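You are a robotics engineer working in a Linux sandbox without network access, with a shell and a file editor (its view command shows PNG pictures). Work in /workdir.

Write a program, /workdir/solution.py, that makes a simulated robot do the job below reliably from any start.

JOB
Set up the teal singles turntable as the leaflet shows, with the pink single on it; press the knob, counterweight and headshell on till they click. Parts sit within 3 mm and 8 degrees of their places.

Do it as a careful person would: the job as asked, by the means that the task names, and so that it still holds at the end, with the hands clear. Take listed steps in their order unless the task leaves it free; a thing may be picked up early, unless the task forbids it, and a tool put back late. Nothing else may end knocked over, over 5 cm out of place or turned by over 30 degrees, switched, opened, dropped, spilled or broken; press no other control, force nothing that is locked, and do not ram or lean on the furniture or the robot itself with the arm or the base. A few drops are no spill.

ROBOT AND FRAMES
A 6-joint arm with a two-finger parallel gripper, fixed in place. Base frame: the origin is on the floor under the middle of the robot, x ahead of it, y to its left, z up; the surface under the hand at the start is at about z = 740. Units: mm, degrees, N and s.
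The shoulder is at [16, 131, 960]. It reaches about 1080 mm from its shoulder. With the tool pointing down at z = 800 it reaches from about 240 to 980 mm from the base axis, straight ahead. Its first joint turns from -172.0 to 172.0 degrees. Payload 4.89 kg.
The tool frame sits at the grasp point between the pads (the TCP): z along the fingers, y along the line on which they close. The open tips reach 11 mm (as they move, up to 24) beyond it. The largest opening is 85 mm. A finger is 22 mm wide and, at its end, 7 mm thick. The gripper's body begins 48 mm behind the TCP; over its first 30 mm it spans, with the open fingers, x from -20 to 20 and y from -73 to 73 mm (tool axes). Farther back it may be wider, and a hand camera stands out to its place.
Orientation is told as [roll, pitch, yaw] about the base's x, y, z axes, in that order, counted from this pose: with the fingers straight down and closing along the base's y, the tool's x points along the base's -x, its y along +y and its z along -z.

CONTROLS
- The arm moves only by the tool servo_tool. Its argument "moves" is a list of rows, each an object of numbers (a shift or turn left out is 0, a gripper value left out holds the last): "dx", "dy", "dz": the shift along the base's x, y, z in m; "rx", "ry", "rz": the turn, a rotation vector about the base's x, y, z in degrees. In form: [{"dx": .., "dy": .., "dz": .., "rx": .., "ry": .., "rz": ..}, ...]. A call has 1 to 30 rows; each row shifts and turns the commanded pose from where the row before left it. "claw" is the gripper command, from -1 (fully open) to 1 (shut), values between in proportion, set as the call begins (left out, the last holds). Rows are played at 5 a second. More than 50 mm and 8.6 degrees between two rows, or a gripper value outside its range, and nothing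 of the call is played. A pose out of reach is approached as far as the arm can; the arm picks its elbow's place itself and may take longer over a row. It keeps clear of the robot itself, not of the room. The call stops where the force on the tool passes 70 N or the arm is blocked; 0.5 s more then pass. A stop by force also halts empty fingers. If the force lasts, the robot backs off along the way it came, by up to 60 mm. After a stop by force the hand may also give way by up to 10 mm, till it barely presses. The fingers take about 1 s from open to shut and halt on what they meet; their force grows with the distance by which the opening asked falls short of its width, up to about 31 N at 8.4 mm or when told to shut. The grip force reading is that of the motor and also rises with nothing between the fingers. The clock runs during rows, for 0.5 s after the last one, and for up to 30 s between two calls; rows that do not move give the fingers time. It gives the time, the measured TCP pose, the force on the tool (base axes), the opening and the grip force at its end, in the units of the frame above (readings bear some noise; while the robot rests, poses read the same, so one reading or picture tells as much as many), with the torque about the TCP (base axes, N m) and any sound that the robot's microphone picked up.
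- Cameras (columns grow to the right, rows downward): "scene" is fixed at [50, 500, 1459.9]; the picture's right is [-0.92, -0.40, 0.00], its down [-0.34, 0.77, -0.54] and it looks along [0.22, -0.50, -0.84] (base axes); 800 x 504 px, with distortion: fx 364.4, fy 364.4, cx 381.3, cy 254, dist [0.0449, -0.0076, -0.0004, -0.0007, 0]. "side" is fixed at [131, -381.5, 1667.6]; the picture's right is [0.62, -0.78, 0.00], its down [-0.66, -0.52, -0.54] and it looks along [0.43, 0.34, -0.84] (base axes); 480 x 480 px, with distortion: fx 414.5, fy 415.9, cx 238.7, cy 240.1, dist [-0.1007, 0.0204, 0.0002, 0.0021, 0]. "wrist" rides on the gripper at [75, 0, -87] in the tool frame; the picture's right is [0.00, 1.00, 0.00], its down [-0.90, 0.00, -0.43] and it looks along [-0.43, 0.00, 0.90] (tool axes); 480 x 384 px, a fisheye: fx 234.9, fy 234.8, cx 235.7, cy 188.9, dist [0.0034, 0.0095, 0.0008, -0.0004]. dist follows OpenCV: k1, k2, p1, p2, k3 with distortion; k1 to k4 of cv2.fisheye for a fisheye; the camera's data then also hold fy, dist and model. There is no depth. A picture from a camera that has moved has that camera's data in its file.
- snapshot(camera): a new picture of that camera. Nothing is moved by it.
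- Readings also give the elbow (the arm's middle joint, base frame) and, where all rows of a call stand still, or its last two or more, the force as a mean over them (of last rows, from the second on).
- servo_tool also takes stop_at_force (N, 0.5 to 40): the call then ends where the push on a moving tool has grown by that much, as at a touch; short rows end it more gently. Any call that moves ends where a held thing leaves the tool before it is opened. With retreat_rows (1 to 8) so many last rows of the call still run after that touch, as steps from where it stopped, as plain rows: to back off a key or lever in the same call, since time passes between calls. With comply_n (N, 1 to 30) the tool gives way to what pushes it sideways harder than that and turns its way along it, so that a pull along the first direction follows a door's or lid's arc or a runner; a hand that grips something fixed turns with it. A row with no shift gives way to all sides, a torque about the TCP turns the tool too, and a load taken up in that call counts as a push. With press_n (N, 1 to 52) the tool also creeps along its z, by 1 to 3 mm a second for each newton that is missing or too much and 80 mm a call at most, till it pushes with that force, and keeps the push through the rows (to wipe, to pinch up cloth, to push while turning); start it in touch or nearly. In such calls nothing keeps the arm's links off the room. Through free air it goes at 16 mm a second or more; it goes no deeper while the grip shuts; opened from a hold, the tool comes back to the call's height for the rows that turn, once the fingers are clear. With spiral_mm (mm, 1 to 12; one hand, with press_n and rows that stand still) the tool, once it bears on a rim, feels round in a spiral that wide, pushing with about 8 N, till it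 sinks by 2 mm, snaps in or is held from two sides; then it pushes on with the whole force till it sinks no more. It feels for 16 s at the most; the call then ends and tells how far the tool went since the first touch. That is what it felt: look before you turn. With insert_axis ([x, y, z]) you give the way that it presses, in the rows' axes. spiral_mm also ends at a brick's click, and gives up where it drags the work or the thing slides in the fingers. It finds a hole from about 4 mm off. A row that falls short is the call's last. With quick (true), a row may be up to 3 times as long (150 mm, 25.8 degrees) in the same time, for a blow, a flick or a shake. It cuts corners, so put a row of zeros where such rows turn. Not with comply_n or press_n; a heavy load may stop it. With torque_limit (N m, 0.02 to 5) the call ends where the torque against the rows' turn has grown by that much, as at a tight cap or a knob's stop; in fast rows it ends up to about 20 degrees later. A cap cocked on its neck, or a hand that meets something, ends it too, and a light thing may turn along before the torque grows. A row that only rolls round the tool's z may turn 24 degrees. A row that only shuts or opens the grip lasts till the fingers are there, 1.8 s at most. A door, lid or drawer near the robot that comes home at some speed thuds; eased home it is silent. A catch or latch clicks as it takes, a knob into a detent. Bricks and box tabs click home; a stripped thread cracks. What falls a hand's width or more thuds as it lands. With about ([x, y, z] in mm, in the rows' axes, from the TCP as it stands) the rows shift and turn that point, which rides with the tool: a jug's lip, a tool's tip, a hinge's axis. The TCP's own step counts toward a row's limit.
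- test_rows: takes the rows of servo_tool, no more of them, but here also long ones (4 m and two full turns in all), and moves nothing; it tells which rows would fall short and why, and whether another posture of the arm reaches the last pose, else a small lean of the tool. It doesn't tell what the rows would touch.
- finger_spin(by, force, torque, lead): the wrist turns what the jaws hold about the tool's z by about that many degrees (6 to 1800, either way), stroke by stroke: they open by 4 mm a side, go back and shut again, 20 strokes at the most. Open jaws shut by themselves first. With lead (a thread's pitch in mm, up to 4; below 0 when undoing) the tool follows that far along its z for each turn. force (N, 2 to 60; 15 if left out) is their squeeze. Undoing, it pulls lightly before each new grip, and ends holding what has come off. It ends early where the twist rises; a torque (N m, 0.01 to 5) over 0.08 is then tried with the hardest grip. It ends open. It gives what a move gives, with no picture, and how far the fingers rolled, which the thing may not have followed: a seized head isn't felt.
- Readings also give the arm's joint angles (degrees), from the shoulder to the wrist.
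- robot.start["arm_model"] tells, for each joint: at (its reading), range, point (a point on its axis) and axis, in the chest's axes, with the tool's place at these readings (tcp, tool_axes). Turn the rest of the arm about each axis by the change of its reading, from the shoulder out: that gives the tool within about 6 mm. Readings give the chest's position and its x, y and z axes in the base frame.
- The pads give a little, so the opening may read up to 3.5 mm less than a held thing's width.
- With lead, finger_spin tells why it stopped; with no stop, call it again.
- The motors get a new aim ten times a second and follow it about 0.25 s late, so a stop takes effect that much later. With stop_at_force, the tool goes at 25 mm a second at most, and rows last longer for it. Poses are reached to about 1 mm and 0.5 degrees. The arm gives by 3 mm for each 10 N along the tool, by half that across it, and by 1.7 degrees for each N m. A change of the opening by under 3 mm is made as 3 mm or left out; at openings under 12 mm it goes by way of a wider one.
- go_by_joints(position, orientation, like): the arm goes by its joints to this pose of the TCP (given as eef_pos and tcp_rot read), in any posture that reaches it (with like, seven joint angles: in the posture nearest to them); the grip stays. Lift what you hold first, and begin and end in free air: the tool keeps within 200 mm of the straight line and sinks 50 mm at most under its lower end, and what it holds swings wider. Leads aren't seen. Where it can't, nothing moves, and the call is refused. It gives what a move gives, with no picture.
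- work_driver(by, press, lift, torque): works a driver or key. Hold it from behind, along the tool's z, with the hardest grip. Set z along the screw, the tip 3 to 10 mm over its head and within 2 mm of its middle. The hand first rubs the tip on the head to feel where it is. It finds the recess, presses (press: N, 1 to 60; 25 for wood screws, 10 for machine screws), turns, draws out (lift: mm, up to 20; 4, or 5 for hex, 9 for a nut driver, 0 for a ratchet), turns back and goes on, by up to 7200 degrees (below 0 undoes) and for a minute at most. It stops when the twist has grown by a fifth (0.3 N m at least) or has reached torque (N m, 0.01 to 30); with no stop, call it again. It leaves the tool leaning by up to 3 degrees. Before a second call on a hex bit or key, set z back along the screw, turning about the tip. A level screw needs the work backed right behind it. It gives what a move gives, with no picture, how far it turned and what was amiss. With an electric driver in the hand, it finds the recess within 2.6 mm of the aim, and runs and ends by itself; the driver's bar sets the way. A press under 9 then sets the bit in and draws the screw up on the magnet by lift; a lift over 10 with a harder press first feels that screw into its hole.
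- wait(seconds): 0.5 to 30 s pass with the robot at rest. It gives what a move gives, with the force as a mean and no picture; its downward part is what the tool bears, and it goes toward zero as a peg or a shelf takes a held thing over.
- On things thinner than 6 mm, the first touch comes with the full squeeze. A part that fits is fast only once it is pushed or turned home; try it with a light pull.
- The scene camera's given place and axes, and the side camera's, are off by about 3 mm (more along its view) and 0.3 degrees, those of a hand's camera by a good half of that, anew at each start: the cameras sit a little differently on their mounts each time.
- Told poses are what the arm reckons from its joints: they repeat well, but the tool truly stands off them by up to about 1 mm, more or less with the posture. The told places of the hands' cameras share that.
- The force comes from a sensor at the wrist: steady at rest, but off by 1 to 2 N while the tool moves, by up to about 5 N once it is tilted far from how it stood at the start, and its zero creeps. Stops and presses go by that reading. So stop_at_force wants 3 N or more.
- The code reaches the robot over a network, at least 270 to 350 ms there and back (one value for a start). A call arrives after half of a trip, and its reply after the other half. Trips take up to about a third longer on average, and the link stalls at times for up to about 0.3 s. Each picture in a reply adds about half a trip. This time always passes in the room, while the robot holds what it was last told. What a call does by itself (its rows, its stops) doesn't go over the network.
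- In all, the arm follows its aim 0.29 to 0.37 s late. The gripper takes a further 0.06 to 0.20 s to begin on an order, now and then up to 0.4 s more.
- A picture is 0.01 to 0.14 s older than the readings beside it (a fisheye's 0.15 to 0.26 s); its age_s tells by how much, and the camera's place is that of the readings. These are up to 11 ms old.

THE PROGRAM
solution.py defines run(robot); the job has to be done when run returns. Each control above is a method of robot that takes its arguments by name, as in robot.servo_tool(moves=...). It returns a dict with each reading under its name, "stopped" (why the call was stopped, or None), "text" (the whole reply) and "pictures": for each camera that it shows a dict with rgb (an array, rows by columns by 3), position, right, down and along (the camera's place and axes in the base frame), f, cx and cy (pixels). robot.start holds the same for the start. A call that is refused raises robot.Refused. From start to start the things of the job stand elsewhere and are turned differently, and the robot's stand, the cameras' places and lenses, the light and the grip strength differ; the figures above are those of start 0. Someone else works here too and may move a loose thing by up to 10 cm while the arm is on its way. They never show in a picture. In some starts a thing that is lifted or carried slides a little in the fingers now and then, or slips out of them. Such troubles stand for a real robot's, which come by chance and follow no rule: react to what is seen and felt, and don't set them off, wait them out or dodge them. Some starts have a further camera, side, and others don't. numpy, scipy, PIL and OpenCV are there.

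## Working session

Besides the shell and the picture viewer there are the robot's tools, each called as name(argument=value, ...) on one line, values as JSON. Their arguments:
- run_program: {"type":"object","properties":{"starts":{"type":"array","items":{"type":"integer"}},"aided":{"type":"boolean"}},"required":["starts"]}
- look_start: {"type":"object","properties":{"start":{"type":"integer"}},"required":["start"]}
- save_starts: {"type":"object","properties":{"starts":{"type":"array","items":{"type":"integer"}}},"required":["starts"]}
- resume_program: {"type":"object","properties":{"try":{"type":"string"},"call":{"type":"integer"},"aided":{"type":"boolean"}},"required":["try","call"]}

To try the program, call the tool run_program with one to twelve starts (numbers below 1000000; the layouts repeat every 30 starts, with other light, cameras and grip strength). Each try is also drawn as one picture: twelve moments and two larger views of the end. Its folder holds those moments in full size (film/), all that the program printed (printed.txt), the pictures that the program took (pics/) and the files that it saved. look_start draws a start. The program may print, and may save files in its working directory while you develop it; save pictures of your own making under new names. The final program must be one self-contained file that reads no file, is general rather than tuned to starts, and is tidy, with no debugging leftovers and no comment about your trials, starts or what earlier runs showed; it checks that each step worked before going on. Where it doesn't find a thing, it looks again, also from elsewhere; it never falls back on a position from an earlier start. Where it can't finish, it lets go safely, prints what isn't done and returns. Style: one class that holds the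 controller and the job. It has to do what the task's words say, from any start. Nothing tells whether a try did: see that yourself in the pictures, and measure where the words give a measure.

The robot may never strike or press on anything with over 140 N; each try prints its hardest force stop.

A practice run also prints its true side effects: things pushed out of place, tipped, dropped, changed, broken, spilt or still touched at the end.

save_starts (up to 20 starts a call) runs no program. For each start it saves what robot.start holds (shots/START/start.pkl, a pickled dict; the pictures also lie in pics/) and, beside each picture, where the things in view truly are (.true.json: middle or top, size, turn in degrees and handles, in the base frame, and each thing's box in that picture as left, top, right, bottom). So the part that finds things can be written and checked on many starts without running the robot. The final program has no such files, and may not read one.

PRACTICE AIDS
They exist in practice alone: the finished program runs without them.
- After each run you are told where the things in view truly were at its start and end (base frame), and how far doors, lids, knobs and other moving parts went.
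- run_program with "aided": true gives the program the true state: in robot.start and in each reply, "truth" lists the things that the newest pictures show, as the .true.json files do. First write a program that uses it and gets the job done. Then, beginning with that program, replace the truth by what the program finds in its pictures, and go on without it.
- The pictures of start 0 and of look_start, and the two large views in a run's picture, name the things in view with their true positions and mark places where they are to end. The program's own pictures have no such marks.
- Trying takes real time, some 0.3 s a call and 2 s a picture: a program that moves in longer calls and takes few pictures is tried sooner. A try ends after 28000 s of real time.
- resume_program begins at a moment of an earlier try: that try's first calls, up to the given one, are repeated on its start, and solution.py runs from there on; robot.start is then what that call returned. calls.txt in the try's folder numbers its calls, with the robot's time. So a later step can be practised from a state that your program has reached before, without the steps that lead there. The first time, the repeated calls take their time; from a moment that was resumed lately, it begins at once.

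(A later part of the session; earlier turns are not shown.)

View /workdir/runs/049_start478/film.png

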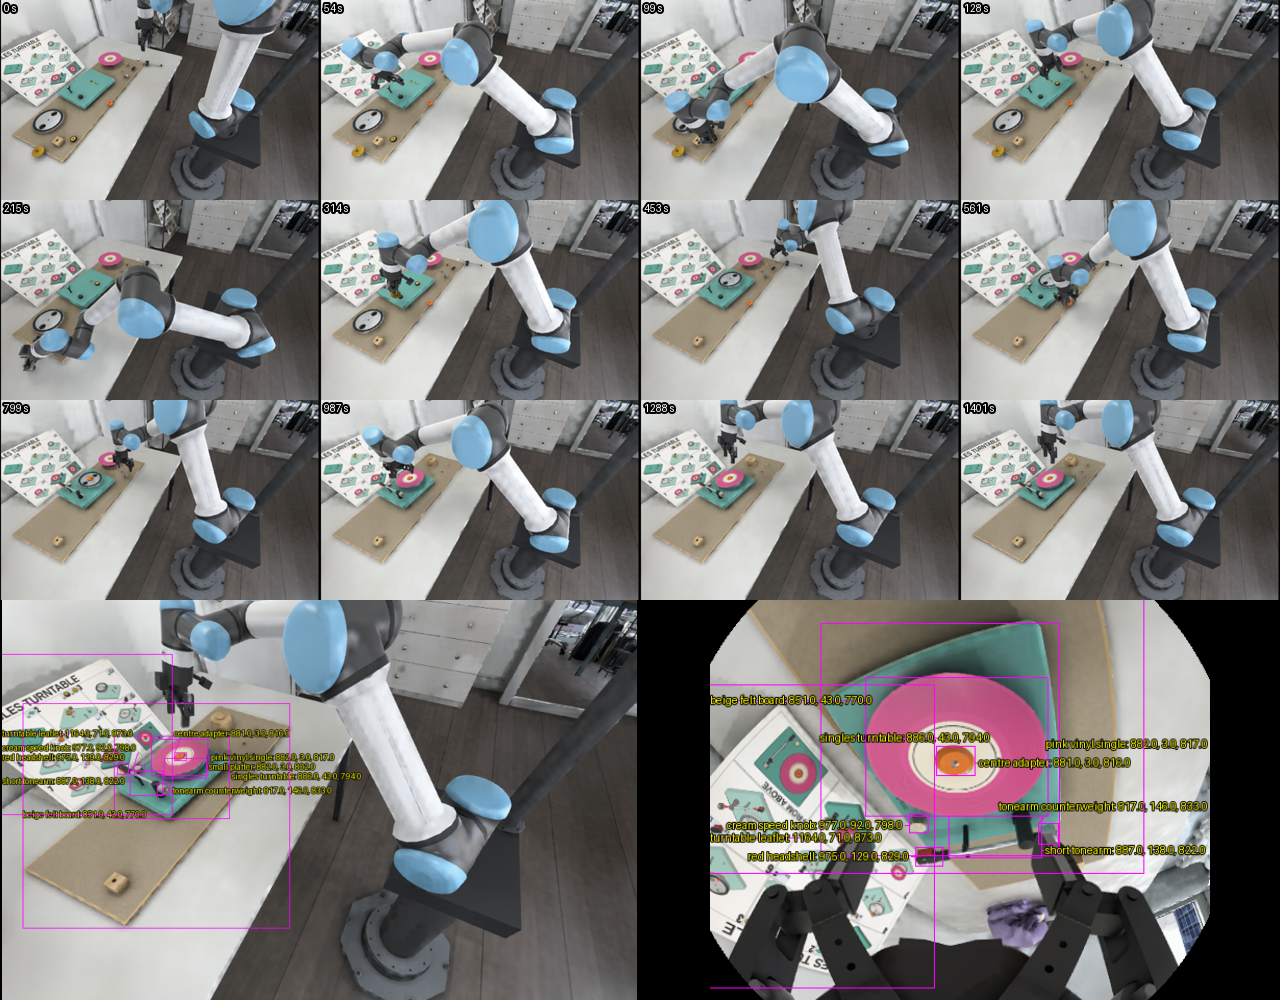

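```bash
cd /workdir && sed -n 1560,1981p solution.py
```

```text
    def refit(self, name, views, shifts=(1.5, 1.5, 0.2), turns=(0.1, 0.1, 1)):
        """A thing's pose refined within about these spreads, with its support."""
        scenes, T = self.scenes(name, views), self.where[name]
        found = judged(MODELS[name], fit(MODELS[name], T, scenes, NARROW, (T, stiffness_in(np.eye(3), shifts, turns))), scenes)
        return found

    def confirm(self, name):
        """Checks that a part is still where it was seen; returns the small shift by which it lies off."""
        found, middle = self.refit(name, [self.look()]), MODELS[name].middle
        if found.marks[0].share > 0.3 and found.edges + min(found.tones, 0.2) / 4 < 0.17:
            raise RuntimeError(f'the {name} has moved')
        return shift(apply(found.T, middle) - apply(self.where[name], middle))

    def confirm_base(self, views):
        """Checks that the turntable is still where it was, and refines its pose."""
        T = self.where['base']
        parts = [reframed(inverse(T) @ self.where[name], s) for name in self.fitted for s in MODELS[name].solids]
        shape = model(reframed(np.eye(4), MODELS['base'].solids[0], drawn=False), *FITTINGS, *parts)
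        loose = {name: P for name, P in self.where.items() if name not in self.fitted}
        scenes = [scene_for('base', view, loose) for view in views]
        refined = fit(shape, T, scenes, NARROW, (T, stiffness_in(np.eye(3), (1, 1, 0.2), (0.1, 0.1, 0.3))))
        marks = np.concatenate([np.zeros(0)] + [edge_marks(shape, refined, scene) for scene in scenes])
        if len(marks) > 15 and marks.mean() < (0.31 if len(views) > 1 else 0.25):
            raise RuntimeError('the base has moved')
        self.note('base', refined)

    def check_hold(self, view):
        """Sees how the held part sits between the fingers; returns whether it has slid."""
        name, tool = self.held.name, self.tool
        shape, scenes = MODELS[name], [scene_for(name, view, self.where, held=True)]

        def fitted(T, shifts, turns, reaches=NARROW):
            return judged(shape, fit(shape, T, scenes, reaches, (T, stiffness_in(tool[:3, :3], shifts, turns))), scenes)

        firm = fitted(tool @ self.held.T, (1.5, 0.4, 0.7), (0.6, 2, 0.6))
        pads = (0, 0, tip_reach(self.held.width) - 8)
        slides = [shift(x, 0, z) @ about(pads, turn(Y, lean)) for x, z, lean in product((-5, 0, 5), (-4, 0, 4, 8), (-12, 0, 12))]
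        loose = max((fitted(tool @ slide @ self.held.T, (5, 0.4, 5), (0.6, 10, 0.6), (6, 4, 3, 2, 2, 1.5)) for slide in slides),
                    key=lambda found: found.score)
        before, after = (to_pixels(view, apply(found.T, shape.hull))[0] for found in (firm, loose))
        slid = (loose.edges > firm.edges + 0.08 and loose.score > firm.score + 0.15
                and np.linalg.norm(after - before, axis=1).mean() > 1.5)
        last_try = self.held.misses == len(ASIDE[SEATS[name].host]) - 1
        self.held.T = inverse(tool) @ (loose if slid or last_try else firm).T
        return slid

    # ------------------------------------------------------------ handling

    def seat_pose(self, name):
        return self.where[SEATS[name].host] @ SEATS[name].T

    def goals(self, name):
        """The poses in which a held part may be let go. The single, held by its hole, is let go above the adapter."""
        return shift(0, 0, 18 if name == 'single' else 0) @ self.seat_pose(name) @ alike(name)

    def way_out(self, name):
        """The step that takes a part from its seat to free air."""
        return -self.where[SEATS[name].host][:3, :3] @ SEATS[name].way * (SEATS[name].length + 18)

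    def sits(self, name, T=None, within=(2.3, 5)):
        """Whether a part, where it is or else at T, is on its seat."""
        T = self.where[name] if T is None else T
        return all(np.less(differ(MODELS[name], T, nearest_alike(name, self.seat_pose(name), T)), within))

    def free_spot(self, name, T):
        return roomy_spot(name, T, self.where['board'], self.placed(name), self.used_spots)

    def plan_rest(self, name, T, plan):
        """Lets plan(goals) lay a part at a roomy spot, in the best attitude it can and headed to suit the next grip."""
        placed, spot = self.placed(name), self.free_spot(name, T)
        better = [(self.goals(name), self.way_out(name))]
        on_end = ON_END if name == 'headshell' and T[2, 2] < -0.5 else []
        for attitude in RESTS[name][:1] + on_end + RESTS[name][1:] + [pose(T[:3, :3])]:
            headings = rests(name, attitude, spot)
            anyhow = plan(np.vstack(headings))
            if anyhow is not None:
                handy = [poses for poses in headings if any(plan_grip(name, poses[0], placed, *aim) for aim in better)]
                best = plan(np.vstack(handy)) if handy else None
                return anyhow if best is None else best
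            better.append((np.vstack(headings), 25 * Z))
        return None

    def withdraw(self, opening):
        """Opens the fingers and draws them back."""
        self.fingers(opening)
        self.move([self.tool @ shift(0, 0, -30)], step=15)
        self.rise(25)
        self.fingers(OPEN)

    def take_hold(self, name, T, width, release, give=4.5):
        """Shuts the fingers on a part that lies at T in the tool's frame, and checks by their gap that they have it."""
        self.fingers(width - 5 if width == SINGLE_WIDTH else 0)
        if not max(width - give, 1) < self.state['finger_gap'] < width + 3:
            raise RuntimeError(f'the {name} is not between the fingers')
        if name == 'hub' and width < 10 and (self.state['finger_gap'] > HUB_PINS) != (width > HUB_PINS):
            T = T @ twins(name)[0]
        del self.where[name]
        self.held = SimpleNamespace(name=name, T=T, width=width, release=release, misses=0)

    def forget_hold(self):
        held, self.held = self.held, None
        self.where[held.name] = self.tool @ held.T
        return held.name

    def let_go(self):
        opening = self.held.release
        self.forget_hold()
        self.withdraw(opening)

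    def choose_grip(self, name):
        """A grip that suits a part's seat, or else one that can lay it down another way; None if there is neither.

        A grip that has failed before is the last resort.
        """
        T, placed = self.where[name], self.placed(name)

        def plan(failed):
            return (plan_grip(name, T, placed, self.goals(name), self.way_out(name), failed)
                    or self.plan_rest(name, T, lambda goals: plan_grip(name, T, placed, goals, 25 * Z, failed)))
        return plan(self.failed_grips) or (plan([]) if self.failed_grips else None)

    def pick(self, name, plan):
        """Takes a part as planned and lifts it clear."""
        if plan is None:
            raise RuntimeError(f'no grip suits the {name}')
        engaged = self.sits(name, within=(SEATS[name].length, 15))
        tool = plan.start @ plan.grip
        self.travel(tool @ shift(0, 0, -45))
        try:
            self.fingers(plan.opening)
            tool = self.confirm(name) @ tool
            self.move([tool @ shift(0, 0, -24)])
            self.move([tool], step=3, stop_at_force=8)
            self.settle(tool)
            if name == 'single' and self.feel(tool @ shift(0, 0, 6), 3):
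                self.move([self.tool @ shift(0, 0, -1)])
            deeper = (inverse(tool) @ self.tool)[2, 3] if name == 'single' else 0
            self.take_hold(name, shift(0, 0, -deeper) @ inverse(plan.grip), plan.width, plan.release, plan.give)
        except RuntimeError:
            self.failed_grips.append(tool)
            self.withdraw(plan.opening)
            raise
        if engaged:
            self.move([shift(self.way_out(name)) @ self.tool], step=3, stop_at_force=12)
        world, points = pack(self.placed()), apply(self.tool @ self.held.T, MODELS[name].hull)
        self.rise(next((by for by in (18, 25, 32) if distance(world, points + by * Z).min() > 12), 40))

    def put_down(self):
        """Lays the held part down at a free spot; where its grip suits no way of lying, as it is."""
        name, shape, T = self.held.name, MODELS[self.held.name], self.tool @ self.held.T
        goal = self.plan_rest(name, T, lambda goals: plan_place(self.held, self.placed(), goals, 25 * Z))
        spare = 70 if goal is None else 0
        if goal is None:
            goal = shift(self.free_spot(name, T) - apply(T, shape.middle) + spare * Z) @ T
        self.used_spots.append(apply(goal, shape.middle))
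        tool = goal @ inverse(self.held.T)
        self.travel(shift(25 * Z) @ tool)
        self.feel(shift(-(spare + 2) * Z) @ tool, 4)
        self.let_go()

    def present(self):
        """Brings the held part before its seat and checks both by eye; returns the pose that the part is to take."""
        name = self.held.name
        for _ in range(3):
            goal = plan_place(self.held, self.placed(), self.goals(name), self.way_out(name))
            if goal is None:
                return None
            self.travel(shift(self.way_out(name)) @ goal @ inverse(self.held.T))
            view = self.look()
            slid = self.check_hold(view)
            self.where[name] = self.tool @ self.held.T
            try:
                self.confirm_base([view])
                if SEATS[name].host != 'base':
                    self.note(SEATS[name].host, self.refit(SEATS[name].host, [view]).T)
            finally:
                del self.where[name]
            if not slid:
                break
        return nearest_alike(name, self.goals(name)[0], goal)

    def insert(self, goal):
        """Pushes the held part onto its seat; returns whether it can be let go there, and else backs it off."""
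        name, place, out = self.held.name, SEATS[self.held.name], self.way_out(self.held.name)
        aside = self.where[place.host][:3, :3] @ ASIDE[place.host][self.held.misses]
        home, way = shift(aside) @ goal @ inverse(self.held.T), -unit(out)

        def entered():
            short = (home - self.tool)[:3, 3]
            return place.length - short @ way if np.linalg.norm(np.cross(short, way)) < 4.5 else 0

        self.settle(shift(-(place.length + 4) * way) @ home)
        self.snapped = False
        self.feel(shift(1.5 * way) @ home)
        if place.host == 'base':
            if entered() < 3 and not self.snapped:
                self.press(way, 8, spiral_mm=4)
            for force in (8, 12, 16, 20) if place.clicks else ():
                if not self.snapped and 3 < entered() < place.length + 3:
                    self.press(way, force)
        elif entered() > 1 and not self.snapped:
            self.feel(shift(min(3, 7 + entered() - place.length) * way) @ home, 7)
        if self.snapped or place.host == 'base' and entered() > 3:
            return True
        if name == 'weight' and entered() > place.length - 8:
            self.held.T = self.held.T @ turn(X, 180)
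        else:
            self.held.misses += 1
        self.move([shift(out) @ home], step=3, stop_at_force=8)
        return False

    def deliver(self):
        """Fits the held part; where that doesn't work with this grip, lays it down to be taken anew."""
        name = self.held.name
        for _ in ASIDE[SEATS[name].host]:
            goal = self.present()
            if goal is None:
                break
            if self.insert(goal):
                if SEATS[name].clicks and self.snapped:
                    self.fitted.append(name)
                self.let_go()
                self.where[name] = nearest_alike(name, self.seat_pose(name), goal)
                return
        self.put_down()

    def press_knob(self):
        """Presses the knob down on its shaft with the shut finger tips."""
        top = apply(self.seat_pose('knob'), (0, 0, 16 + tip_reach(0)))
        world = pack(self.placed('knob'))
        tool = min((tool_at(top, yaw) for yaw in range(-150, 180, 30)), key=lambda T: stand_cost(world, T, 0, 0, [25 * Z]))
        self.travel(shift(25 * Z) @ tool)
        self.fingers(0)
        self.snapped = False
        self.feel(tool)
        for force in (12, 18, 24, 30):
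            if not self.snapped:
                self.press(-Z, force)
        if self.snapped:
            self.fitted.append('knob')
        self.rise(35)
        self.fingers(OPEN)

    def pinch_single(self, stance):
        """Takes the single off its stand by the edge."""
        middle = apply(self.where['single'], MODELS['single'].middle)
        tool, lifted = (level_tool(middle + up * Z, stance.yaw, pitch, stance.roll) for up, pitch in ((0, stance.pitch), (30, 0)))
        before = drawn_back(tool)
        self.fingers(PINCH_OPENING)
        self.bend_wrist(before, stance.wrist)
        self.travel(raised(before, before[2, 3] + 50, stance.wrist))
        self.confirm('single')
        try:
            self.move([before], step=15)
            self.settle(before)
            self.move([tool], step=3, stop_at_force=6)
            self.settle(tool)
            self.take_hold('single', inverse(lifted) @ shift(middle + 30 * Z - MODELS['single'].middle), 2, PINCH_OPENING)
        except RuntimeError:
            self.fingers(PINCH_OPENING)
            self.move([before], step=10)
            raise
        self.move([lifted], step=4)

    def lay_single(self):
        """Lowers the pinched single and lets it slide down; on the turntable the adapter's cone guides its hole."""
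        stance = self.pinch.place
        tool = level_tool(self.pinch.centre, stance.yaw, stance.pitch, stance.roll)
        above = shift((20 + 2.7 * stance.pitch) * Z) @ tool
        self.bend_wrist(above, stance.wrist)
        self.travel(above)
        self.settle(above)
        self.servo([[tool]], step=2, stop_at_force=8)
        self.forget_hold()
        self.where['single'], self.pinch = self.pinch.goal, None
        self.fingers(PINCH_OPENING)
        self.move([drawn_back(self.tool)], step=10)
        self.rise(70)
        self.fingers(OPEN)

    def nudge_single(self):
        """Pushes the single's low edge towards the spindle till its hole drops over the adapter."""
        T, seat = self.where['single'], self.seat_pose('single')
        off = (T - seat)[:3, 3] * (1, 1, 0)
        out = unit(off + 40 * T[:3, 2] * (1, 1, 0))
        reach = np.linalg.norm(off) + 10
        world = pack(self.placed('single'))
        tools = [tool_at(seat[:3, 3] + (87 + half) * out + (tip_reach(0) - 8) * Z, heading(out) + yaw)
                 for yaw, half in ((0, 11), (90, 7.5), (180, 11), (270, 7.5))]
        costs = [stand_cost(world, tool, 0, 0, [reach * out, reach * out + 45 * Z]) for tool in tools]
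        if min(costs) == np.inf:
            raise RuntimeError('there is no room beside the single')
        tool = tools[np.argmin(costs)]
        self.fingers(0)
        self.travel(shift(reach * out + 45 * Z) @ tool)
        self.move([shift(reach * out) @ tool], step=3, stop_at_force=5)
        self.feel(tool, 4)
        self.move([shift(6 * out) @ self.tool])
        self.rise(60)
        self.fingers(OPEN)
        self.where['single'] = seat

    def carry_single(self, goal, above):
        """Takes the single by its edge and lets it go so far above a goal; returns False if it can't be taken so."""
        T = self.where['single']
        self.pinch = plan_pinch(T, self.placed('single'), goal, above) if angle_between(T[:3, 2], Z) < 4 else None
        if self.pinch is None:
            return False
        self.pinch_single(self.pinch.pick)
        self.lay_single()
        return True

    def make_room(self, name):
        """Lifts a part out of a corner where no grip suits it, or else lays the nearest loose part aside."""
        middle = apply(self.where[name], MODELS[name].middle)
        self.used_spots.append(middle)
        plan = plan_grab(name, self.where[name], self.placed(name), self.failed_grips)
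        gaps = {other: distance(MODELS[other].body, apply(inverse(self.where[other]), middle))[0]
                for other in SEATS if other not in self.fitted + [name]}
        if plan is None and min(gaps.values(), default=np.inf) < 70:
            name = min(gaps, key=gaps.get)
            self.locate(name)
            if name == 'single' and self.carry_single(shift(self.free_spot(name, self.where[name])), 30):
                return
            plan = self.choose_grip(name)
        self.pick(name, plan)
        self.put_down()

    def handle_single(self):
        """The single is nudged where it hangs on the adapter, pinched on its stand, and else taken by hole and edge."""
        seat = self.seat_pose('single')
        if np.linalg.norm(self.where['single'][:3, 3] - apply(seat, OVER_CONE * Z)) < 30:
            return self.nudge_single()
        if self.carry_single(seat, OVER_CONE):
            return
        self.pick('single', self.choose_grip('single'))
        goal = self.present()
        if goal is None:
            return self.put_down()
        self.settle(shift(8 * Z) @ goal @ inverse(self.held.T))
        self.feel(goal @ inverse(self.held.T), 4)
        self.let_go()
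        self.where['single'] = self.seat_pose('single')

    # ------------------------------------------------------------ the steps

    def inspect(self, name):
        """Looks at a part that has clicked home, and at what the push may have shifted."""
        shown = name if SEATS[name].host == 'base' else SEATS[name].host
        views = self.look_around(shown, apply(self.where[shown], MODELS[shown].middle), (-65, 0, 65), 175)
        self.confirm_base(views)
        self.note(shown, self.refit(shown, views, (1, 1, 1), (1, 1, 1)).T)
        if not self.sits(shown):
            raise RuntimeError(f'the {shown} is out of its place')

    def install(self, name):
        """Works on a part until it is seen in its place and, if it is one that clicks, was heard to."""
        for _ in range(7):
            if name in self.fitted:
                return self.inspect(name)
            self.locate(name)
            if self.sits(name) and not SEATS[name].clicks:
                return self.fitted.append(name)
            if self.sits(name) and name == 'knob':
                self.press_knob()
            elif name == 'single':
                self.handle_single()
            elif plan := self.choose_grip(name):
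                self.pick(name, plan)
                self.deliver()
            else:
                self.make_room(name)
        raise RuntimeError(f'the {name} does not go into its place')

    def free_hand(self):
        """Lays down what the hand holds, and lifts it clear and open."""
        self.call('wait', seconds=1.5)
        self.rise(50 if self.tool[2, 3] < 950 else 0)
        if self.held and self.held.name == 'single' and self.pinch:
            self.lay_single()
        elif self.held:
            self.put_down()
        self.fingers(OPEN)

    def persist(self, step, *arguments):
        """Tries a step until it works; after a setback the hand is freed and everything is looked at anew."""
        for attempt in range(9):
            try:
                if attempt:
                    self.free_hand()
                    if step != self.survey:
                        self.survey_again()
                return step(*arguments)
            except RuntimeError as error:
                trouble = str(error)
        raise RuntimeError(trouble)

    def give_up(self, trouble):
        """Tells what isn't done, lays down what the hand holds and leaves it open."""
        missing = [name for name in SEATS if name not in self.fitted]
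        print(f'Not done: {", ".join(missing) or "the last check"} ({trouble}).')
        for _ in range(3):
            with suppress(RuntimeError):
                return self.free_hand()
        with suppress(RuntimeError):
            self.feel(shift((TABLE_Z - self.tool[2, 3]) * Z) @ self.tool, 4)
            self.withdraw(OPEN)

    def run(self):
        try:
            self.persist(self.survey)
            for name in SEATS:
                self.failed_grips, self.used_spots = [], []
                self.persist(self.install, name)
            self.persist(self.inspect, 'weight')
            self.persist(self.free_hand)
        except RuntimeError as trouble:
            self.give_up(trouble)


def run(robot):
    Turntable(robot).run()
```

```bash
cd /workdir && nproc; for r in runs/049_*; do echo "$r $(stat -c %y $r/calls.txt | cut -c12-19) $(ls -l --time-style=full-iso $r/pics | sed -n '2p;$p' | awk '{print $7}' | cut -c1-8 | tr '\n' ' ')"; done; sed -n 322,350p runs/049_start478/calls.txt; ls runs/049_start478/pics | tail -130 | grep png | head -30; ls src; grep -n "def stand_cost" -A32 solution.py; grep -n "def tool_at" -A10 solution.py; grep -n "def plan_pinch" -A50 solution.py
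```

```text
2
runs/049_start461 00:00:00 00:00:00 00:00:00 
runs/049_start468 00:00:00 00:00:00 00:00:00 
runs/049_start473 00:00:00 00:00:00 00:00:00 
runs/049_start475 00:00:00 00:00:00 00:00:00 
runs/049_start477 00:00:00 00:00:00 00:00:00 
runs/049_start478 00:00:00 00:00:00 00:00:00 
runs/049_start490 00:00:00 00:00:00 00:00:00 
runs/049_start501 00:00:00 00:00:00 00:00:00 
runs/049_start506 00:00:00 00:00:00 00:00:00 
runs/049_start520 00:00:00 00:00:00 00:00:00 
runs/049_start531 00:00:00 00:00:00 00:00:00 
runs/049_start536 00:00:00 00:00:00 00:00:00 
322 881.7 s snapshot
323 884.0 s servo_tool
324 885.5 s servo_tool
325 888.9 s servo_tool
326 890.3 s servo_tool
327 891.9 s servo_tool
328 894.4 s servo_tool
329 901.8 s servo_tool
330 903.2 s servo_tool
331 904.7 s servo_tool
332 906.1 s servo_tool
333 907.5 s servo_tool
334 911.5 s servo_tool
335 913.1 s servo_tool
336 915.1 s servo_tool
337 917.5 s servo_tool
338 919.7 s servo_tool
339 921.5 s servo_tool
340 927.0 s go_by_joints
341 929.0 s servo_tool
342 929.4 s snapshot
343 932.6 s servo_tool
344 933.1 s snapshot
345 936.3 s servo_tool
346 936.8 s snapshot
347 942.8 s wait
348 944.8 s servo_tool
349 946.0 s servo_tool
350 949.5 s servo_tool
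464_wrist.png
466_wrist.png
469_wrist.png
471_wrist.png
473_wrist.png
478_wrist.png
480_wrist.png
482_wrist.png
484_wrist.png
486_wrist.png
488_wrist.png
490_wrist.png
492_wrist.png
494_wrist.png
496_wrist.png
499_wrist.png
501_wrist.png
506_wrist.png
508_wrist.png
510_wrist.png
512_wrist.png
514_wrist.png
516_wrist.png
518_wrist.png
520_wrist.png
522_wrist.png
524_wrist.png
526_wrist.png
529_wrist.png
534_wrist.png
a_geom.py
b_models.py
c_vision.py
d_plan.py
e_job.py
1043:def stand_cost(world, tool, width, opening, steps):
1044-    """The cost of a tool pose beyond its rough one: shut, open, and shifted by each of the steps."""
1045-    moves = [shift(step) @ tool for step in steps]
1046-    cost = arm_cost(world, tool) + max(arm_cost(world, T) for T in moves) / 2
1047-    if cost < np.inf:
1048-        cost += crowding(world, tool[None], hand(round(width)).points)[0] / 4
1049-    if cost < np.inf:
1050-        cost += crowding(world, np.array([tool] + moves), hand(round(opening)).points).max() / 2
1051-    return cost
1052-
1053-
1054-def place_cost(world, tool, width, opening, back):
1055-    return stand_cost(world, tool, width, opening, [back, back + 25 * Z, -15 * tool[:3, 2], -45 * tool[:3, 2]])
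1056-
1057-
1058-def cheapest(bounds, evaluate, limit):
1059-    """The best of at most limit options, taken in the order of their lower bounds; evaluate gives (cost, result)."""
1060-    best = (np.inf, None)
1061-    for i in np.argsort(bounds)[:limit]:
1062-        if bounds[i] >= best[0] - 0.05:
1063-            break
1064-        best = min(best, evaluate(i), key=lambda option: option[0])
1065-    return best
1066-
1067-
1068-def plan_grip(name, T, placed, goals, back, failed=()):
1069-    """The best grip for taking a part from T to one of the goal poses, which it enters from back; None if none does.
1070-
1071-    The fingers are not set again as they were in one of the failed tool poses.
1072-    """
1073-    world, body, starts = pack(placed), MODELS[name].body, T @ alike(name)
1074-
1075-    def picking(held, grip, k, rough):
365:def tool_at(position, yaw=0.0, pitch=0.0):
366-    """The tool pointing down, leant away from its camera by pitch and then turned by yaw."""
367-    return shift(position) @ turn(Z, yaw) @ turn(Y, -pitch) @ DOWN
368-
369-
370-# ---------------------------------------------------------------- pictures
371-
372-# Lightness, warmth and tint of each surface against the table's colour: means, then spreads.
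373-TONES = {
374-    'table': ((0.03, 0, 0), (0.16, 0.018, 0.015)),
375-    'felt': ((-0.33, 0.157, 0.005), (0.16, 0.025, 0.017)),
1144:def plan_pinch(T, placed, goal, height):
1145-    """The best way to pinch the single at T and bring it to a height over its goal; None if there is none."""
1146-    world, middle, centre = pack(placed), apply(T, MODELS['single'].middle), goal[:3, 3] + height * Z
1147-
1148-    def stance(point, pitches, wrist, roll, placing):
1149-        best = (np.inf, 0, 0)
1150-        for pitch, yaw in ((pitch, yaw) for pitch in pitches for yaw in range(-150, 151, 10)):
1151-            tool = level_tool(point, yaw, pitch, roll)
1152-            above = shift((20 + 2.7 * pitch) * Z) @ tool if placing else level_tool(point + 30 * Z, yaw, 0, roll)
1153-            poses = [tool, drawn_back(tool), above]
1154-            cost = (pitch / 12) ** 2
1155-            if cost < best[0]:
1156-                cost += max(arm_cost(world, P, wrist) for P in poses)
1157-            if cost < best[0]:
1158-                best = min(best, (cost + crowding(world, np.array(poses), hand(PINCH_OPENING).points).max(), yaw, pitch))
1159-        return SimpleNamespace(cost=best[0], yaw=best[1], pitch=best[2], wrist=wrist, roll=roll)
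1160-
1161-    plans = []
1162-    for roll in (90, -90):
1163-        picks = [stance(middle, range(8, 27, 3), wrist, roll, False) for wrist in (1, -1)]
1164-        places = [stance(centre, range(0, 28, 3), wrist, roll, True) for wrist in (1, -1)]
1165-        plans += [(pick.cost + place.cost + abs(pick.yaw - place.yaw) / 80 + 3 * (pick.wrist != place.wrist), pick, place)
1166-                  for pick in picks for place in places]
1167-    cost, pick, place = min(plans, key=lambda plan: plan[0])
1168-    return SimpleNamespace(pick=pick, place=place, centre=centre, goal=goal) if cost < np.inf else None
1169-
1170-
1171-def roomy_spot(name, T, board, placed, used):
1172-    """A spot with room around it, on the board or the table before it, near a part at T and away from used spots.
1173-
1174-    The single is to lean on the board's front edge, because lying flat it gives the fingers no hold,
1175-    and the counterweight stays on the felt, because it would roll away on the table.
1176-    """
1177-    reach = MODELS[name].size / 2
1178-    rows = [x for x in range(-135 if name == 'weight' else -240, 120, 15) if abs(x + 170) > reach + 8]
1179-    grid = apply(board, [(x, y, -10 * (x < -200)) for x in ([-195] if name == 'single' else rows) for y in range(-390, 391, 15)])
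1180-    things = pack([(P, s) for P, s in placed if s is not TABLE and s.tone != 'felt'])
1181-    room = distance(things, grid + 10 * Z).clip(None, reach + 120)
1182-    awkward = 25 * (grid[:, 2] < BOARD_Z - 5) + 0.5 * (np.abs(np.hypot(*grid.T[:2]) - 660) - 120).clip(0)
1183-    awkward += sum(0.3 * (100 - np.linalg.norm(grid - spot, axis=1)).clip(0) for spot in used)
1184-    return grid[(room - awkward - 0.06 * np.linalg.norm(grid - T[:3, 3], axis=1)).argmax()]
1185-
1186-
1187-def rests(name, attitude, spot):
1188-    """For each of a dozen headings, the like poses of a part that lies in an attitude at a spot."""
1189-    shape = MODELS[name]
1190-    spins = alike(name)[::3] if shape.symmetric else alike(name)
1191-    return [lying(shape, shift(spot) @ yaw @ attitude @ shift(-shape.middle) @ spins, spot[2] + attitude[2, 3])
1192-            for yaw in SPINS[::2]]
1193-
1194-
```

```bash
cd /workdir && sed -n 1180,1560p solution.py
```

```text
    things = pack([(P, s) for P, s in placed if s is not TABLE and s.tone != 'felt'])
    room = distance(things, grid + 10 * Z).clip(None, reach + 120)
    awkward = 25 * (grid[:, 2] < BOARD_Z - 5) + 0.5 * (np.abs(np.hypot(*grid.T[:2]) - 660) - 120).clip(0)
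    awkward += sum(0.3 * (100 - np.linalg.norm(grid - spot, axis=1)).clip(0) for spot in used)
    return grid[(room - awkward - 0.06 * np.linalg.norm(grid - T[:3, 3], axis=1)).argmax()]


def rests(name, attitude, spot):
    """For each of a dozen headings, the like poses of a part that lies in an attitude at a spot."""
    shape = MODELS[name]
    spins = alike(name)[::3] if shape.symmetric else alike(name)
    return [lying(shape, shift(spot) @ yaw @ attitude @ shift(-shape.middle) @ spins, spot[2] + attitude[2, 3])
            for yaw in SPINS[::2]]


def viewpoint(world, others, target, yaw, near):
    """A free tool pose from which the camera sees a target past the other things, along about this yaw, or None."""
    for aside, farther, pitch in product((0, 20, -20, 40, -40), (0, 25, 60), (20, 5)):
        T = tool_at((0, 0, 0), yaw + aside, pitch)
        T = shift(target - apply(T @ HAND_CAMERA, (near + farther) * Z)) @ T
        eye = apply(T, HAND_CAMERA[:3, 3])
        if (arm_cost(world, T) < 1 and distance(world, apply(T, hand(85).points)).min() > 15
                and not hidden(others, target + 25 * unit(eye - target), eye)[0]):
            return T
    return None


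def raised(T, height, wrist):
    """The pose lifted to a height, and drawn in as far as the arm's reach needs."""
    for slack, pull in product((0, 6), (0, 15, 30, 60, 100)) if height > T[2, 3] else ():
        above = shift((height - T[2, 3]) * Z - pull * unit(T[:3, 3] * (1, 1, 0))) @ T
        if arm_joints(above, wrist, slack) is not None:
            return above
    return T


def lowered(world, sweep, points, most):
    """The tool poses of a sweep, each let down as far as it and its neighbours stay clear."""
    def drop(T, housings):
        for by in np.arange(0, most, 8):
            down = -(by + 8) * Z
            if distance(world, apply(T, points) + down).min() < 17 or distance(world, housings + down).min() < 68:
                return by
        return most

    drops = minimum_filter1d([drop(*stance) for stance in sweep], 3)
    return [shift(-by * Z) @ T for by, (T, _) in zip(drops, sweep)]


def route(world, start, goal, points, wrist, low):
    """Legs of poses that take the tool, with the points it carries, clear from start to goal; None if none do.

    A low route keeps close above whatever it passes.
    """
    ends = [distance(world, apply(T, points)).min() for T in (start, goal)]
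    for lift in (0, 15, 30, 50, 75, 100, 140, 200, 280) if ends[1] > 0 else ():
        height = min(start[2, 3], goal[2, 3]) + lift
        A, B = raised(start, height, wrist), raised(goal, height, wrist)
        first, last = arm_joints(A, wrist, slack=8), arm_joints(B, wrist, slack=8)
        if first is None or last is None:
            continue
        count = int(max(apart(A, B)[0] / 42, apart(A, B)[1] / 7.5, np.abs(last - first).max() / 9)) + 1
        sweep = [arm_pose(first + t * (last - first)) for t in np.linspace(0, 1, 2 * count + 1)]
        path = [blend(start, A, 0.5)] + [T for T, _ in sweep] + [blend(B, goal, 0.5)]
        needs = [min(14, ends[0] - 1 + 0.2 * sum(apart(T, start)), ends[1] - 1 + 0.2 * sum(apart(T, goal))) for T in path]
        if (all(distance(world, housings).min() > 64 for _, housings in sweep)
                and all(distance(world, apply(T, points)).min() > need for T, need in zip(path, needs))):
            if low:
                return [lowered(world, sweep, points, lift) + [goal]]
            return [[A]] * (A is not start) + [[T for T, _ in sweep[2::2]]] + [[goal]] * (B is not goal)
    return None


# ---------------------------------------------------------------- the job

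HEIGHTS = [748, 758, 770, 783, 797, 813, 830]
STILL = {'dx': 0.0}
OPEN = 85
HUB_PINS = 7.4  # the hub's spindle is thinner than this, its shaft thicker
# The offsets with which a part is tried on its host, one after the other.
ASIDE = {'base': [(0, 0, 0)] * 2,
         'tonearm': [(0, 0, 0.4), (0, 0, 1.5), (0, 0, -0.8), (1.2, 0, 0.6), (-1.2, 0, 0.6), (0, 0, 2.7), (0, 0, -2), (0, 0, 0.4)]}


def stiffness_in(R, shifts, turns):
    """The stiffness of a prior whose spreads, in mm and degrees, are given along the axes of R."""
    K = np.zeros((6, 6))
    K[:3, :3], K[3:, 3:] = (R @ np.diag(4 / np.square(spread)) @ R.T for spread in (shifts, turns))
    return K


def convincing(found):
    """Whether several views show a thing and all agree on it."""
    return (found.edges > 0.24 and found.edges + max(found.tones, 0) / 2 > 0.33
            and sum(m.share > 0.25 for m in found.marks) > 1 and all(m.edges > 0.17 for m in found.marks if m.share > 0.5))


class Turntable:
    """The arm's controller and the assembly. A step that goes wrong raises RuntimeError and is tried anew."""

    def __init__(self, robot):
        self.robot, self.state = robot, robot.start
        self.where, self.fitted = {}, []
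        self.mount, self.white = np.eye(4), None
        self.held, self.pinch, self.snapped = None, None, False
        self.failed_grips, self.used_spots = [], []

    # ------------------------------------------------------------ moving

    @property
    def tool(self):
        R = Rotation.from_euler('xyz', self.state['tcp_rot'], degrees=True).as_matrix()
        return pose(R @ DOWN[:3, :3], self.state['eef_pos'])

    @property
    def wrist(self):
        return 1 if self.state['joint angles'][5] > 0 else -1

    def call(self, control, **arguments):
        """Runs one of the robot's controls, keeps its readings, and notices a click or a part that is lost."""
        try:
            self.state = {**self.state, **getattr(self.robot, control)(**arguments)}
        except self.robot.Refused as refusal:
            raise RuntimeError(f'{control} was refused: {refusal}') from refusal
        self.snapped |= 'heard: snap' in self.state['text']
        if self.held and (self.state['finger_gap'] < 1 or 'left the tool' in str(self.state['stopped'])):
            name = self.forget_hold()
            self.where[name] = settled(MODELS[name], self.where[name], pack(self.placed(name)))
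            raise RuntimeError(f'the {name} slipped out of the fingers')

    def placed(self, *left_out):
        """The solids in the room, as (pose, solid) pairs."""
        things = [(T, s) for name, T in self.where.items() if name not in left_out for s in MODELS[name].bulk]
        return things + self.surroundings()

    def surroundings(self):
        return [(self.where['board'], s) for s in (LEAFLET, CLUTTER) if 'board' in self.where] + [(np.eye(4), TABLE)]

    def servo(self, legs, step=47.0, **options):
        """Plays legs of tool poses with a pause after each; returns why the arm stopped, if it did."""
        rows, at = [], self.tool
        for leg in legs:
            for goal in leg:
                length, angle = apart(at, goal)
                count = int(max(length / step, angle / 8.4)) + 1
                row = np.r_[(goal - at)[:3, 3] / 1000, rotation_vector(goal[:3, :3] @ at[:3, :3].T)] / count
                rows += [dict(zip(('dx', 'dy', 'dz', 'rx', 'ry', 'rz'), row.tolist()))] * count
                at = goal
            rows.append(STILL)
        for done in range(0, len(rows), 30):
            self.call('servo_tool', moves=rows[done:done + 30], **options)
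            if self.state['stopped'] or 'out of reach' in self.state['text']:
                break
        return self.state['stopped']

    def move(self, *legs, **options):
        stopped = self.servo(legs, **options)
        if stopped:
            raise RuntimeError(f'the arm {stopped}')

    def feel(self, goal, force=6):
        """Creeps towards a pose; returns whether a touch ended that."""
        return bool(self.servo([[goal]], step=1.3, stop_at_force=force))

    def press(self, way, force, **options):
        self.call('servo_tool', moves=[STILL] * 3, press_n=force, insert_axis=way.tolist(), **options)

    def settle(self, goal):
        for _ in range(3):
            if max(apart(self.tool, goal)) > 0.4:
                self.move([goal])

    def rise(self, by):
        self.move([raised(self.tool, self.tool[2, 3] + by, self.wrist)], step=15)

    def travel(self, goal):
        """Goes to a pose through free air; a part in the hand is carried low and slowly."""
        points = hand(round(self.state['finger_gap'])).points
        if self.held:
            points = np.vstack([points, apply(self.held.T, MODELS[self.held.name].hull)])
        legs = route(pack(self.placed()), self.tool, goal, points, self.wrist, low=bool(self.held))
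        if legs is None:
            raise RuntimeError('there is no free way')
        self.move(*legs, step=12 if self.held else 47)
        if max(apart(self.tool, goal)) > 6:
            raise RuntimeError('the arm fell short')

    def bend_wrist(self, goal, wrist):
        """Where the wrist has to bend the other way for a goal, changes the posture high above it."""
        if wrist != self.wrist:
            self.servo([[raised(self.tool, 1000, self.wrist)]], step=12 if self.held else 47)
            if self.tool[2, 3] < 940:
                raise RuntimeError('the arm could not rise')
            goal = raised(goal, 1030, wrist)
            rpy = Rotation.from_matrix(goal[:3, :3] @ DOWN[:3, :3]).as_euler('xyz', degrees=True)
            self.call('go_by_joints', position=goal[:3, 3].tolist(), orientation=rpy.tolist(),
                      like=np.insert(arm_joints(goal, wrist, slack=8), 2, 0).tolist())
            if self.state['stopped'] or wrist != self.wrist:
                raise RuntimeError('the arm could not change its posture')

    def fingers(self, opening):
        self.call('servo_tool', moves=[STILL], claw=float(np.clip(1 - 2 * opening / OPEN, -1, 1)))

    # ------------------------------------------------------------ looking

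    def picture(self):
        self.call('snapshot', camera='wrist')
        return self.state['pictures']['wrist']

    def look(self):
        return make_view(self.picture(), self.mount, self.white, self.tool, self.state['finger_gap'])

    def look_from(self, poses):
        views = []
        for T in sorted(poses, key=lambda T: T[1, 3] * np.sign(np.mean(poses, 0)[1, 3] - self.tool[1, 3])):
            self.bend_wrist(T, 1)
            self.travel(T)
            views.append(self.look())
        return views

    def look_around(self, name, target, yaws, near):
        world, others = pack(self.placed()), pack(self.placed(name))
        poses = [viewpoint(world, others, target, heading(target) + yaw, near) for yaw in yaws]
        return self.look_from([T for T in poses if T is not None])

    def look_over(self, nearer=0):
        """Pictures of the whole board and the table before it."""
        x, y = self.where['board'][:2, 3]
        camera = apply(tool_at((0, 0, 0), 0, 5), HAND_CAMERA[:3, 3])
        return self.look_from([tool_at((max(x - 220 - nearer, 400), y + along, 1060) - camera, 0, 5)
                               for along in (-480, -240, 0, 240, 480)])

    def look_behind(self):
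        """Pictures from the sides of the board's far half, where the base and the single hide things."""
        world, nothing = pack(self.placed()), pack([])
        targets = apply(self.where['board'], [(70, along, 0) for along in (-380, -190, 0, 190, 380)])
        poses = [viewpoint(world, nothing, target, heading(target) + yaw, 260) for target in targets for yaw in (-80, 80)]
        return self.look_from([T for T in poses if T is not None])

    def scenes(self, name, views):
        return [scene_for(name, view, self.where) for view in views]

    def note(self, name, T):
        """Takes down a thing's new pose. What is fitted on it goes along, and the counterweight keeps its ends."""
        if name == 'weight':
            before = self.where[name][:3, 2] if name in self.where else -self.where['board'][:3, 1]
            T = T @ turn(X, 180) if T[:3, 2] @ before < 0 else T
        for part in self.fitted:
            if SEATS[part].host == name:
                self.note(part, T @ inverse(self.where[name]) @ self.where[part])
        self.where[name] = T

    def in_the_open(self, name, T):
        """Whether a pose lies outside the surroundings; what seems to be in the leaflet is a picture on it."""
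        return distance(pack(self.surroundings()), apply(T, MODELS[name].middle))[0] > 0

    def candidates(self, name, scenes, centre, half):
        """The finds of a thing in a region of the table, the likeliest first."""
        shape, world = MODELS[name], pack(self.placed(name))
        places = spots(shape, scenes, centre, half, [DECK_Z] if name == 'base' else HEIGHTS, pack(self.surroundings()),
                       4 if shape.radius < 50 else 3)

        def merit(found):
            score = found.score if at_rest(name, found.T, world) else min(found.score, found.score / 3)
            return self.in_the_open(name, found.T), score
        return sorted(seek(name, scenes, places), key=merit, reverse=True)

    def search(self, name, views, along=530):
        """The likeliest finds of a thing in the views of the whole board, up to so far along it from its middle."""
        return self.candidates(name, self.scenes(name, views), self.where['board'][:2, 3] - (20, 0), (350, along))

    def find_board(self):
        for x, y in ((610, 0), (560, 150), (560, -150)):
            self.travel(tool_at((x, y, 1150), 0, 15))
            picture = self.picture()
            self.white = table_colour(picture['rgb'])
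            view = make_view(picture, self.mount, self.white, self.tool, self.state['finger_gap'])
            found = find_board(view)
            if found.edges > 0.22 and found.tones > -0.2:
                self.where['board'] = found.T
                self.white = self.white * felt_cast(view, found.T)
                return
        raise RuntimeError('the board is not in sight')

    def calibrate(self, things, views):
        """Corrects the camera's mount on level things, each given as name, model, height and views."""
        starts = [shift(0, 0, z - self.where[name][2, 3]) @ self.where[name] for name, _, z, _ in things]
        starts = [about(T[:3, 3], swing(T[:3, 2], Z)) @ T for T in starts]
        self.mount, poses = calibrate([(MODELS[shape], T, self.scenes(name, seen))
                                       for (name, shape, _, seen), T in zip(things, starts)], self.mount)
        self.where.update((thing[0], T) for thing, T in zip(things, poses))
        for view in views:
            view.T = view.told @ self.mount

    def fit_level(self, name, views):
        T = self.where[name]
        self.note(name, fit(MODELS[name], T, self.scenes(name, views), WIDE, (T, LEVEL)))

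    def look_at_base(self):
        return self.look_around('base', apply(self.where['base'], (30, 10, 5)), (-90, -30, 30, 90), 190)

    def spot(self, names, views):
        """Takes down the likeliest pose of each thing; returns those that the views leave in doubt."""
        doubtful = []
        for name in names:
            found = self.search(name, views)[0]
            self.note(name, found.T)
            if not convincing(found):
                doubtful.append(name)
        return doubtful

    def survey(self):
        """Finds the board, the base and all parts, and learns how the camera sits on the hand."""
        self.where, self.mount = {}, np.eye(4)
        self.find_board()
        wide = self.look_over()
        doubtful = self.spot(('base', 'single', 'platter'), wide)
        large = [('single', 'single', 795.0), ('platter', 'platter', BOARD_Z)]
        large = [thing for thing in large if thing[0] not in doubtful and abs(self.where[thing[0]][2, 3] - thing[2]) < 7]
        self.calibrate([(*thing, wide) for thing in [('board', 'board', BOARD_Z), ('base', 'base', DECK_Z)] + large], wide)
        doubtful += self.spot(('adapter', 'hub', 'tonearm', 'wheel', 'headshell', 'knob', 'weight'), wide)
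        close = self.look_at_base()
        self.fit_level('base', close)
        self.calibrate([('base', 'deck', DECK_Z, close)] + [(*thing, wide + close) for thing in large], wide + close)
        self.fit_level('board', wide)
        self.confirm_base(close)
        for name in SEATS:
            if name in doubtful:
                with suppress(RuntimeError):
                    self.locate(name)

    def survey_again(self):
        """Brings the poses of the base and of the loose parts up to date."""
        wide = self.look_over()
        for name in ['base'] + [part for part in SEATS if part not in self.fitted]:
            scenes, shape, T = self.scenes(name, wide), MODELS[name], self.where[name]
            if judged(shape, fit(shape, T, scenes, prior=(T, stiffness_in(np.eye(3), (1, 1, 1), (1, 1, 1)))), scenes).edges < 0.22:
                found = self.search(name, wide)[0]
                self.note(name, found.T if found.edges > 0.17 and found.score > 0.8 else T)
        close = self.look_at_base()
        self.fit_level('base', close)
        self.confirm_base(close)

    def recognise(self, name, views):
        """The best pose of a part in close views, with a leaning towards the pose that is expected."""
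        if self.sits(name):
            self.confirm_base(views)
        scenes, shape, T = self.scenes(name, views), MODELS[name], self.where[name]
        expected = told_apart(name, judged(shape, fit(shape, T, scenes, WIDE[2:]), scenes), scenes)
        if convincing(expected) and self.sits(name, expected.T):
            return expected
        best = self.candidates(name, scenes, apply(T, shape.heart)[:2], (120, 120))[0]
        return expected if expected.score > best.score - 0.03 else told_apart(name, best, scenes)

    def guesses(self, name):
        """Where a part may be: its last known pose, then what new looks over the whole table suggest."""
        yield self.where[name]
        for look, along in ((self.look_over, 530), (self.look_behind, 530), (lambda: self.look_over(80), 650)):
            finds = self.search(name, look(), along)
            yield from (found.T for found in finds[:3] if found is finds[0] or found.score > 0.2)

    def locate(self, name):
        """Finds a part's exact pose; where it isn't seen, looks again from other sides and over the whole table."""
        shape, last_seen = MODELS[name], self.where[name]
        for guess in self.guesses(name):
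            self.note(name, guess)
            for aside in (0, 25, -25):
                target = apply(self.where[name], shape.middle)
                views = self.look_around(name, target, np.array([-65, 0, 65]) + aside, 135 + shape.size / 4)
                if len(views) < 2:
                    continue
                found = self.recognise(name, views)
                if found.edges < 0.17 or not self.in_the_open(name, found.T):
                    break
                self.note(name, found.T)
                if convincing(found) and np.linalg.norm(apply(found.T, shape.middle) - target) < 35:
                    return
            self.note(name, last_seen)
        raise RuntimeError(f'the {name} was not found')

    def refit(self, name, views, shifts=(1.5, 1.5, 0.2), turns=(0.1, 0.1, 1)):
```

```bash
cd /workdir && python - <<'E'
from PIL import Image
import glob
fs=sorted(glob.glob('runs/049_start478/pics/*_wrist.png'))
print([f.split('/')[-1][:3] for f in fs if 320<int(f.split('/')[-1][:3])<380])
sel=[f for f in fs if 340<int(f.split('/')[-1][:3])<348]
im=Image.new('RGB',(480*len(sel),384))
for i,f in enumerate(sel): im.paste(Image.open(f),(480*i,0))
im.save('v/s.png')
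E
grep -n "def arm_cost" -A22 solution.py; grep -n "def crowding" -A14 solution.py; grep -n "OVER_CONE =" solution.py; grep -n "def make_view" -A28 solution.py; ls runs/049_start478; cat runs/049_start478/pics/342_wrist.json | head -c 900; grep -n "^CLUTTER" solution.py
```

```text
['321', '323', '327', '337', '348', '350', '352', '354', '356', '358', '363']
1034:def arm_cost(world, tool, wrist=1):
1035-    """What it costs the arm to hold a tool pose; infinite where it can't, or where its wrist would touch."""
1036-    joints = arm_joints(tool, wrist)
1037-    if joints is None or distance(world, arm_pose(joints)[1]).min() < 66:
1038-        return np.inf
1039-    room = np.minimum(joints - JOINT_RANGE[:, 0], JOINT_RANGE[:, 1] - joints)
1040-    return ((1 - np.r_[room, abs(joints[4]) - 12] / 25).clip(0) ** 2).sum()
1041-
1042-
1043-def stand_cost(world, tool, width, opening, steps):
1044-    """The cost of a tool pose beyond its rough one: shut, open, and shifted by each of the steps."""
1045-    moves = [shift(step) @ tool for step in steps]
1046-    cost = arm_cost(world, tool) + max(arm_cost(world, T) for T in moves) / 2
1047-    if cost < np.inf:
1048-        cost += crowding(world, tool[None], hand(round(width)).points)[0] / 4
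1049-    if cost < np.inf:
1050-        cost += crowding(world, np.array([tool] + moves), hand(round(opening)).points).max() / 2
1051-    return cost
1052-
1053-
1054-def place_cost(world, tool, width, opening, back):
1055-    return stand_cost(world, tool, width, opening, [back, back + 25 * Z, -15 * tool[:3, 2], -45 * tool[:3, 2]])
1056-
966:def crowding(world, tools, points):
967-    """For each tool pose a cost that grows as its points near the solids; it is infinite where they may touch."""
968-    margin = 1 + 0.03 * (points[:, 2].max() - points[:, 2])
969-    costs = [np.zeros(0)]
970-    for first in range(0, len(tools), 500):
971-        batch = tools[first:first + 500]
972-        slack = (distances(world, apply_each(batch, points)).reshape(-1, len(batch), len(points)) - margin).min(2)
973-        costs.append(np.where(slack.min(0) < 0, np.inf, ((1 - slack / 5).clip(0) ** 2).sum(0)))
974-    return np.concatenate(costs)
975-
976-
977-@lru_cache(None)
978-def grips(name):
979-    """Sets of ways to hold a part: the tool's poses in the part's frame with their costs, width and openings."""
980-    if name == 'platter':
963:PINCH, PINCH_OPENING, OVER_CONE = 9.5, 18, 10.4
422:def make_view(picture, mount, white, tool, gap):
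423-    """Prepares a picture of the hand camera; mount is the correction to its told place."""
424-    rgb = picture['rgb'].astype(np.float32)
425-    rgb /= exposed(rgb, white)
426-    u, _, v = np.linalg.svd(np.array([picture['right'], picture['down'], picture['along']], float).T)
427-    told = pose(u @ v, picture['position'])
428-    lab = cv2.GaussianBlur(cv2.cvtColor(np.clip(0.72 * rgb, 0, 1), cv2.COLOR_RGB2Lab), (0, 0), 0.6)
429-    lab *= np.float32([1, 1.5, 1.5])
430-    colour = np.log(cv2.GaussianBlur(rgb, (0, 0), 0.7) + 0.05) @ TO_TONE.T
431-    small = np.clip(cv2.resize(colour, None, fx=0.25, fy=0.25, interpolation=cv2.INTER_AREA) * (50, 200, 200) + 150, 0, 255)
432-    around = (cv2.medianBlur(small.round().astype(np.uint8), 35) - np.float32(150)) / np.float32([50, 200, 200])
433-    view = SimpleNamespace(told=told, T=told @ mount, dist=picture['dist'], size=np.array(rgb.shape[1::-1]),
434-                           focal=np.array([picture['f'], picture['fy']]), centre=np.array([picture['cx'], picture['cy']]),
435-                           across=cv2.Scharr(lab, -1, 1, 0) / 32, downward=cv2.Scharr(lab, -1, 0, 1) / 32,
436-                           colour=colour, around=cv2.resize(around, rgb.shape[1::-1]), likelihoods={},
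437-                           hand=[(tool, s) for s in hand(round(gap)).solids])
438-    view.clear = 1 - cover(view, view.hand, 4).astype(np.float32)
439-    return view
440-
441-
442-def to_pixels(view, points):
443-    """Projects base-frame points into a fisheye view; also returns which of them it shows."""
444-    q = (np.asarray(points, float) - view.T[:3, 3]) @ view.T[:3, :3]
445-    r = np.maximum(np.sqrt(q[..., 0] ** 2 + q[..., 1] ** 2), 1e-9)
446-    theta = np.arctan2(r, q[..., 2])
447-    t2, k = np.minimum(theta * theta, 2), view.dist
448-    scale = theta * (1 + t2 * (k[0] + t2 * (k[1] + t2 * (k[2] + t2 * k[3])))) / r
449-    u, v = (q[..., i] * scale * view.focal[i] + view.centre[i] for i in (0, 1))
450-    return np.stack([u, v], -1), (theta < 1.08) & (u > 4) & (v > 4) & (u < view.size[0] - 5) & (v < view.size[1] - 5)
calls.txt
film
film.png
pics
printed.txt
solution.py
272:CLUTTER = block((-10, 400), (560, 1000), (-10, 140))Traceback (most recent call last):
    fh = fp.fileno()
         ^^^^^^^^^
AttributeError: '_idat' object has no attribute 'fileno'

During handling of the above exception, another exception occurred:

Traceback (most recent call last):
  File "<stdin>", line 8, in <module>
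ValueError: cannot write empty image
cat: runs/049_start478/pics/342_wrist.json: No such file or directory
```

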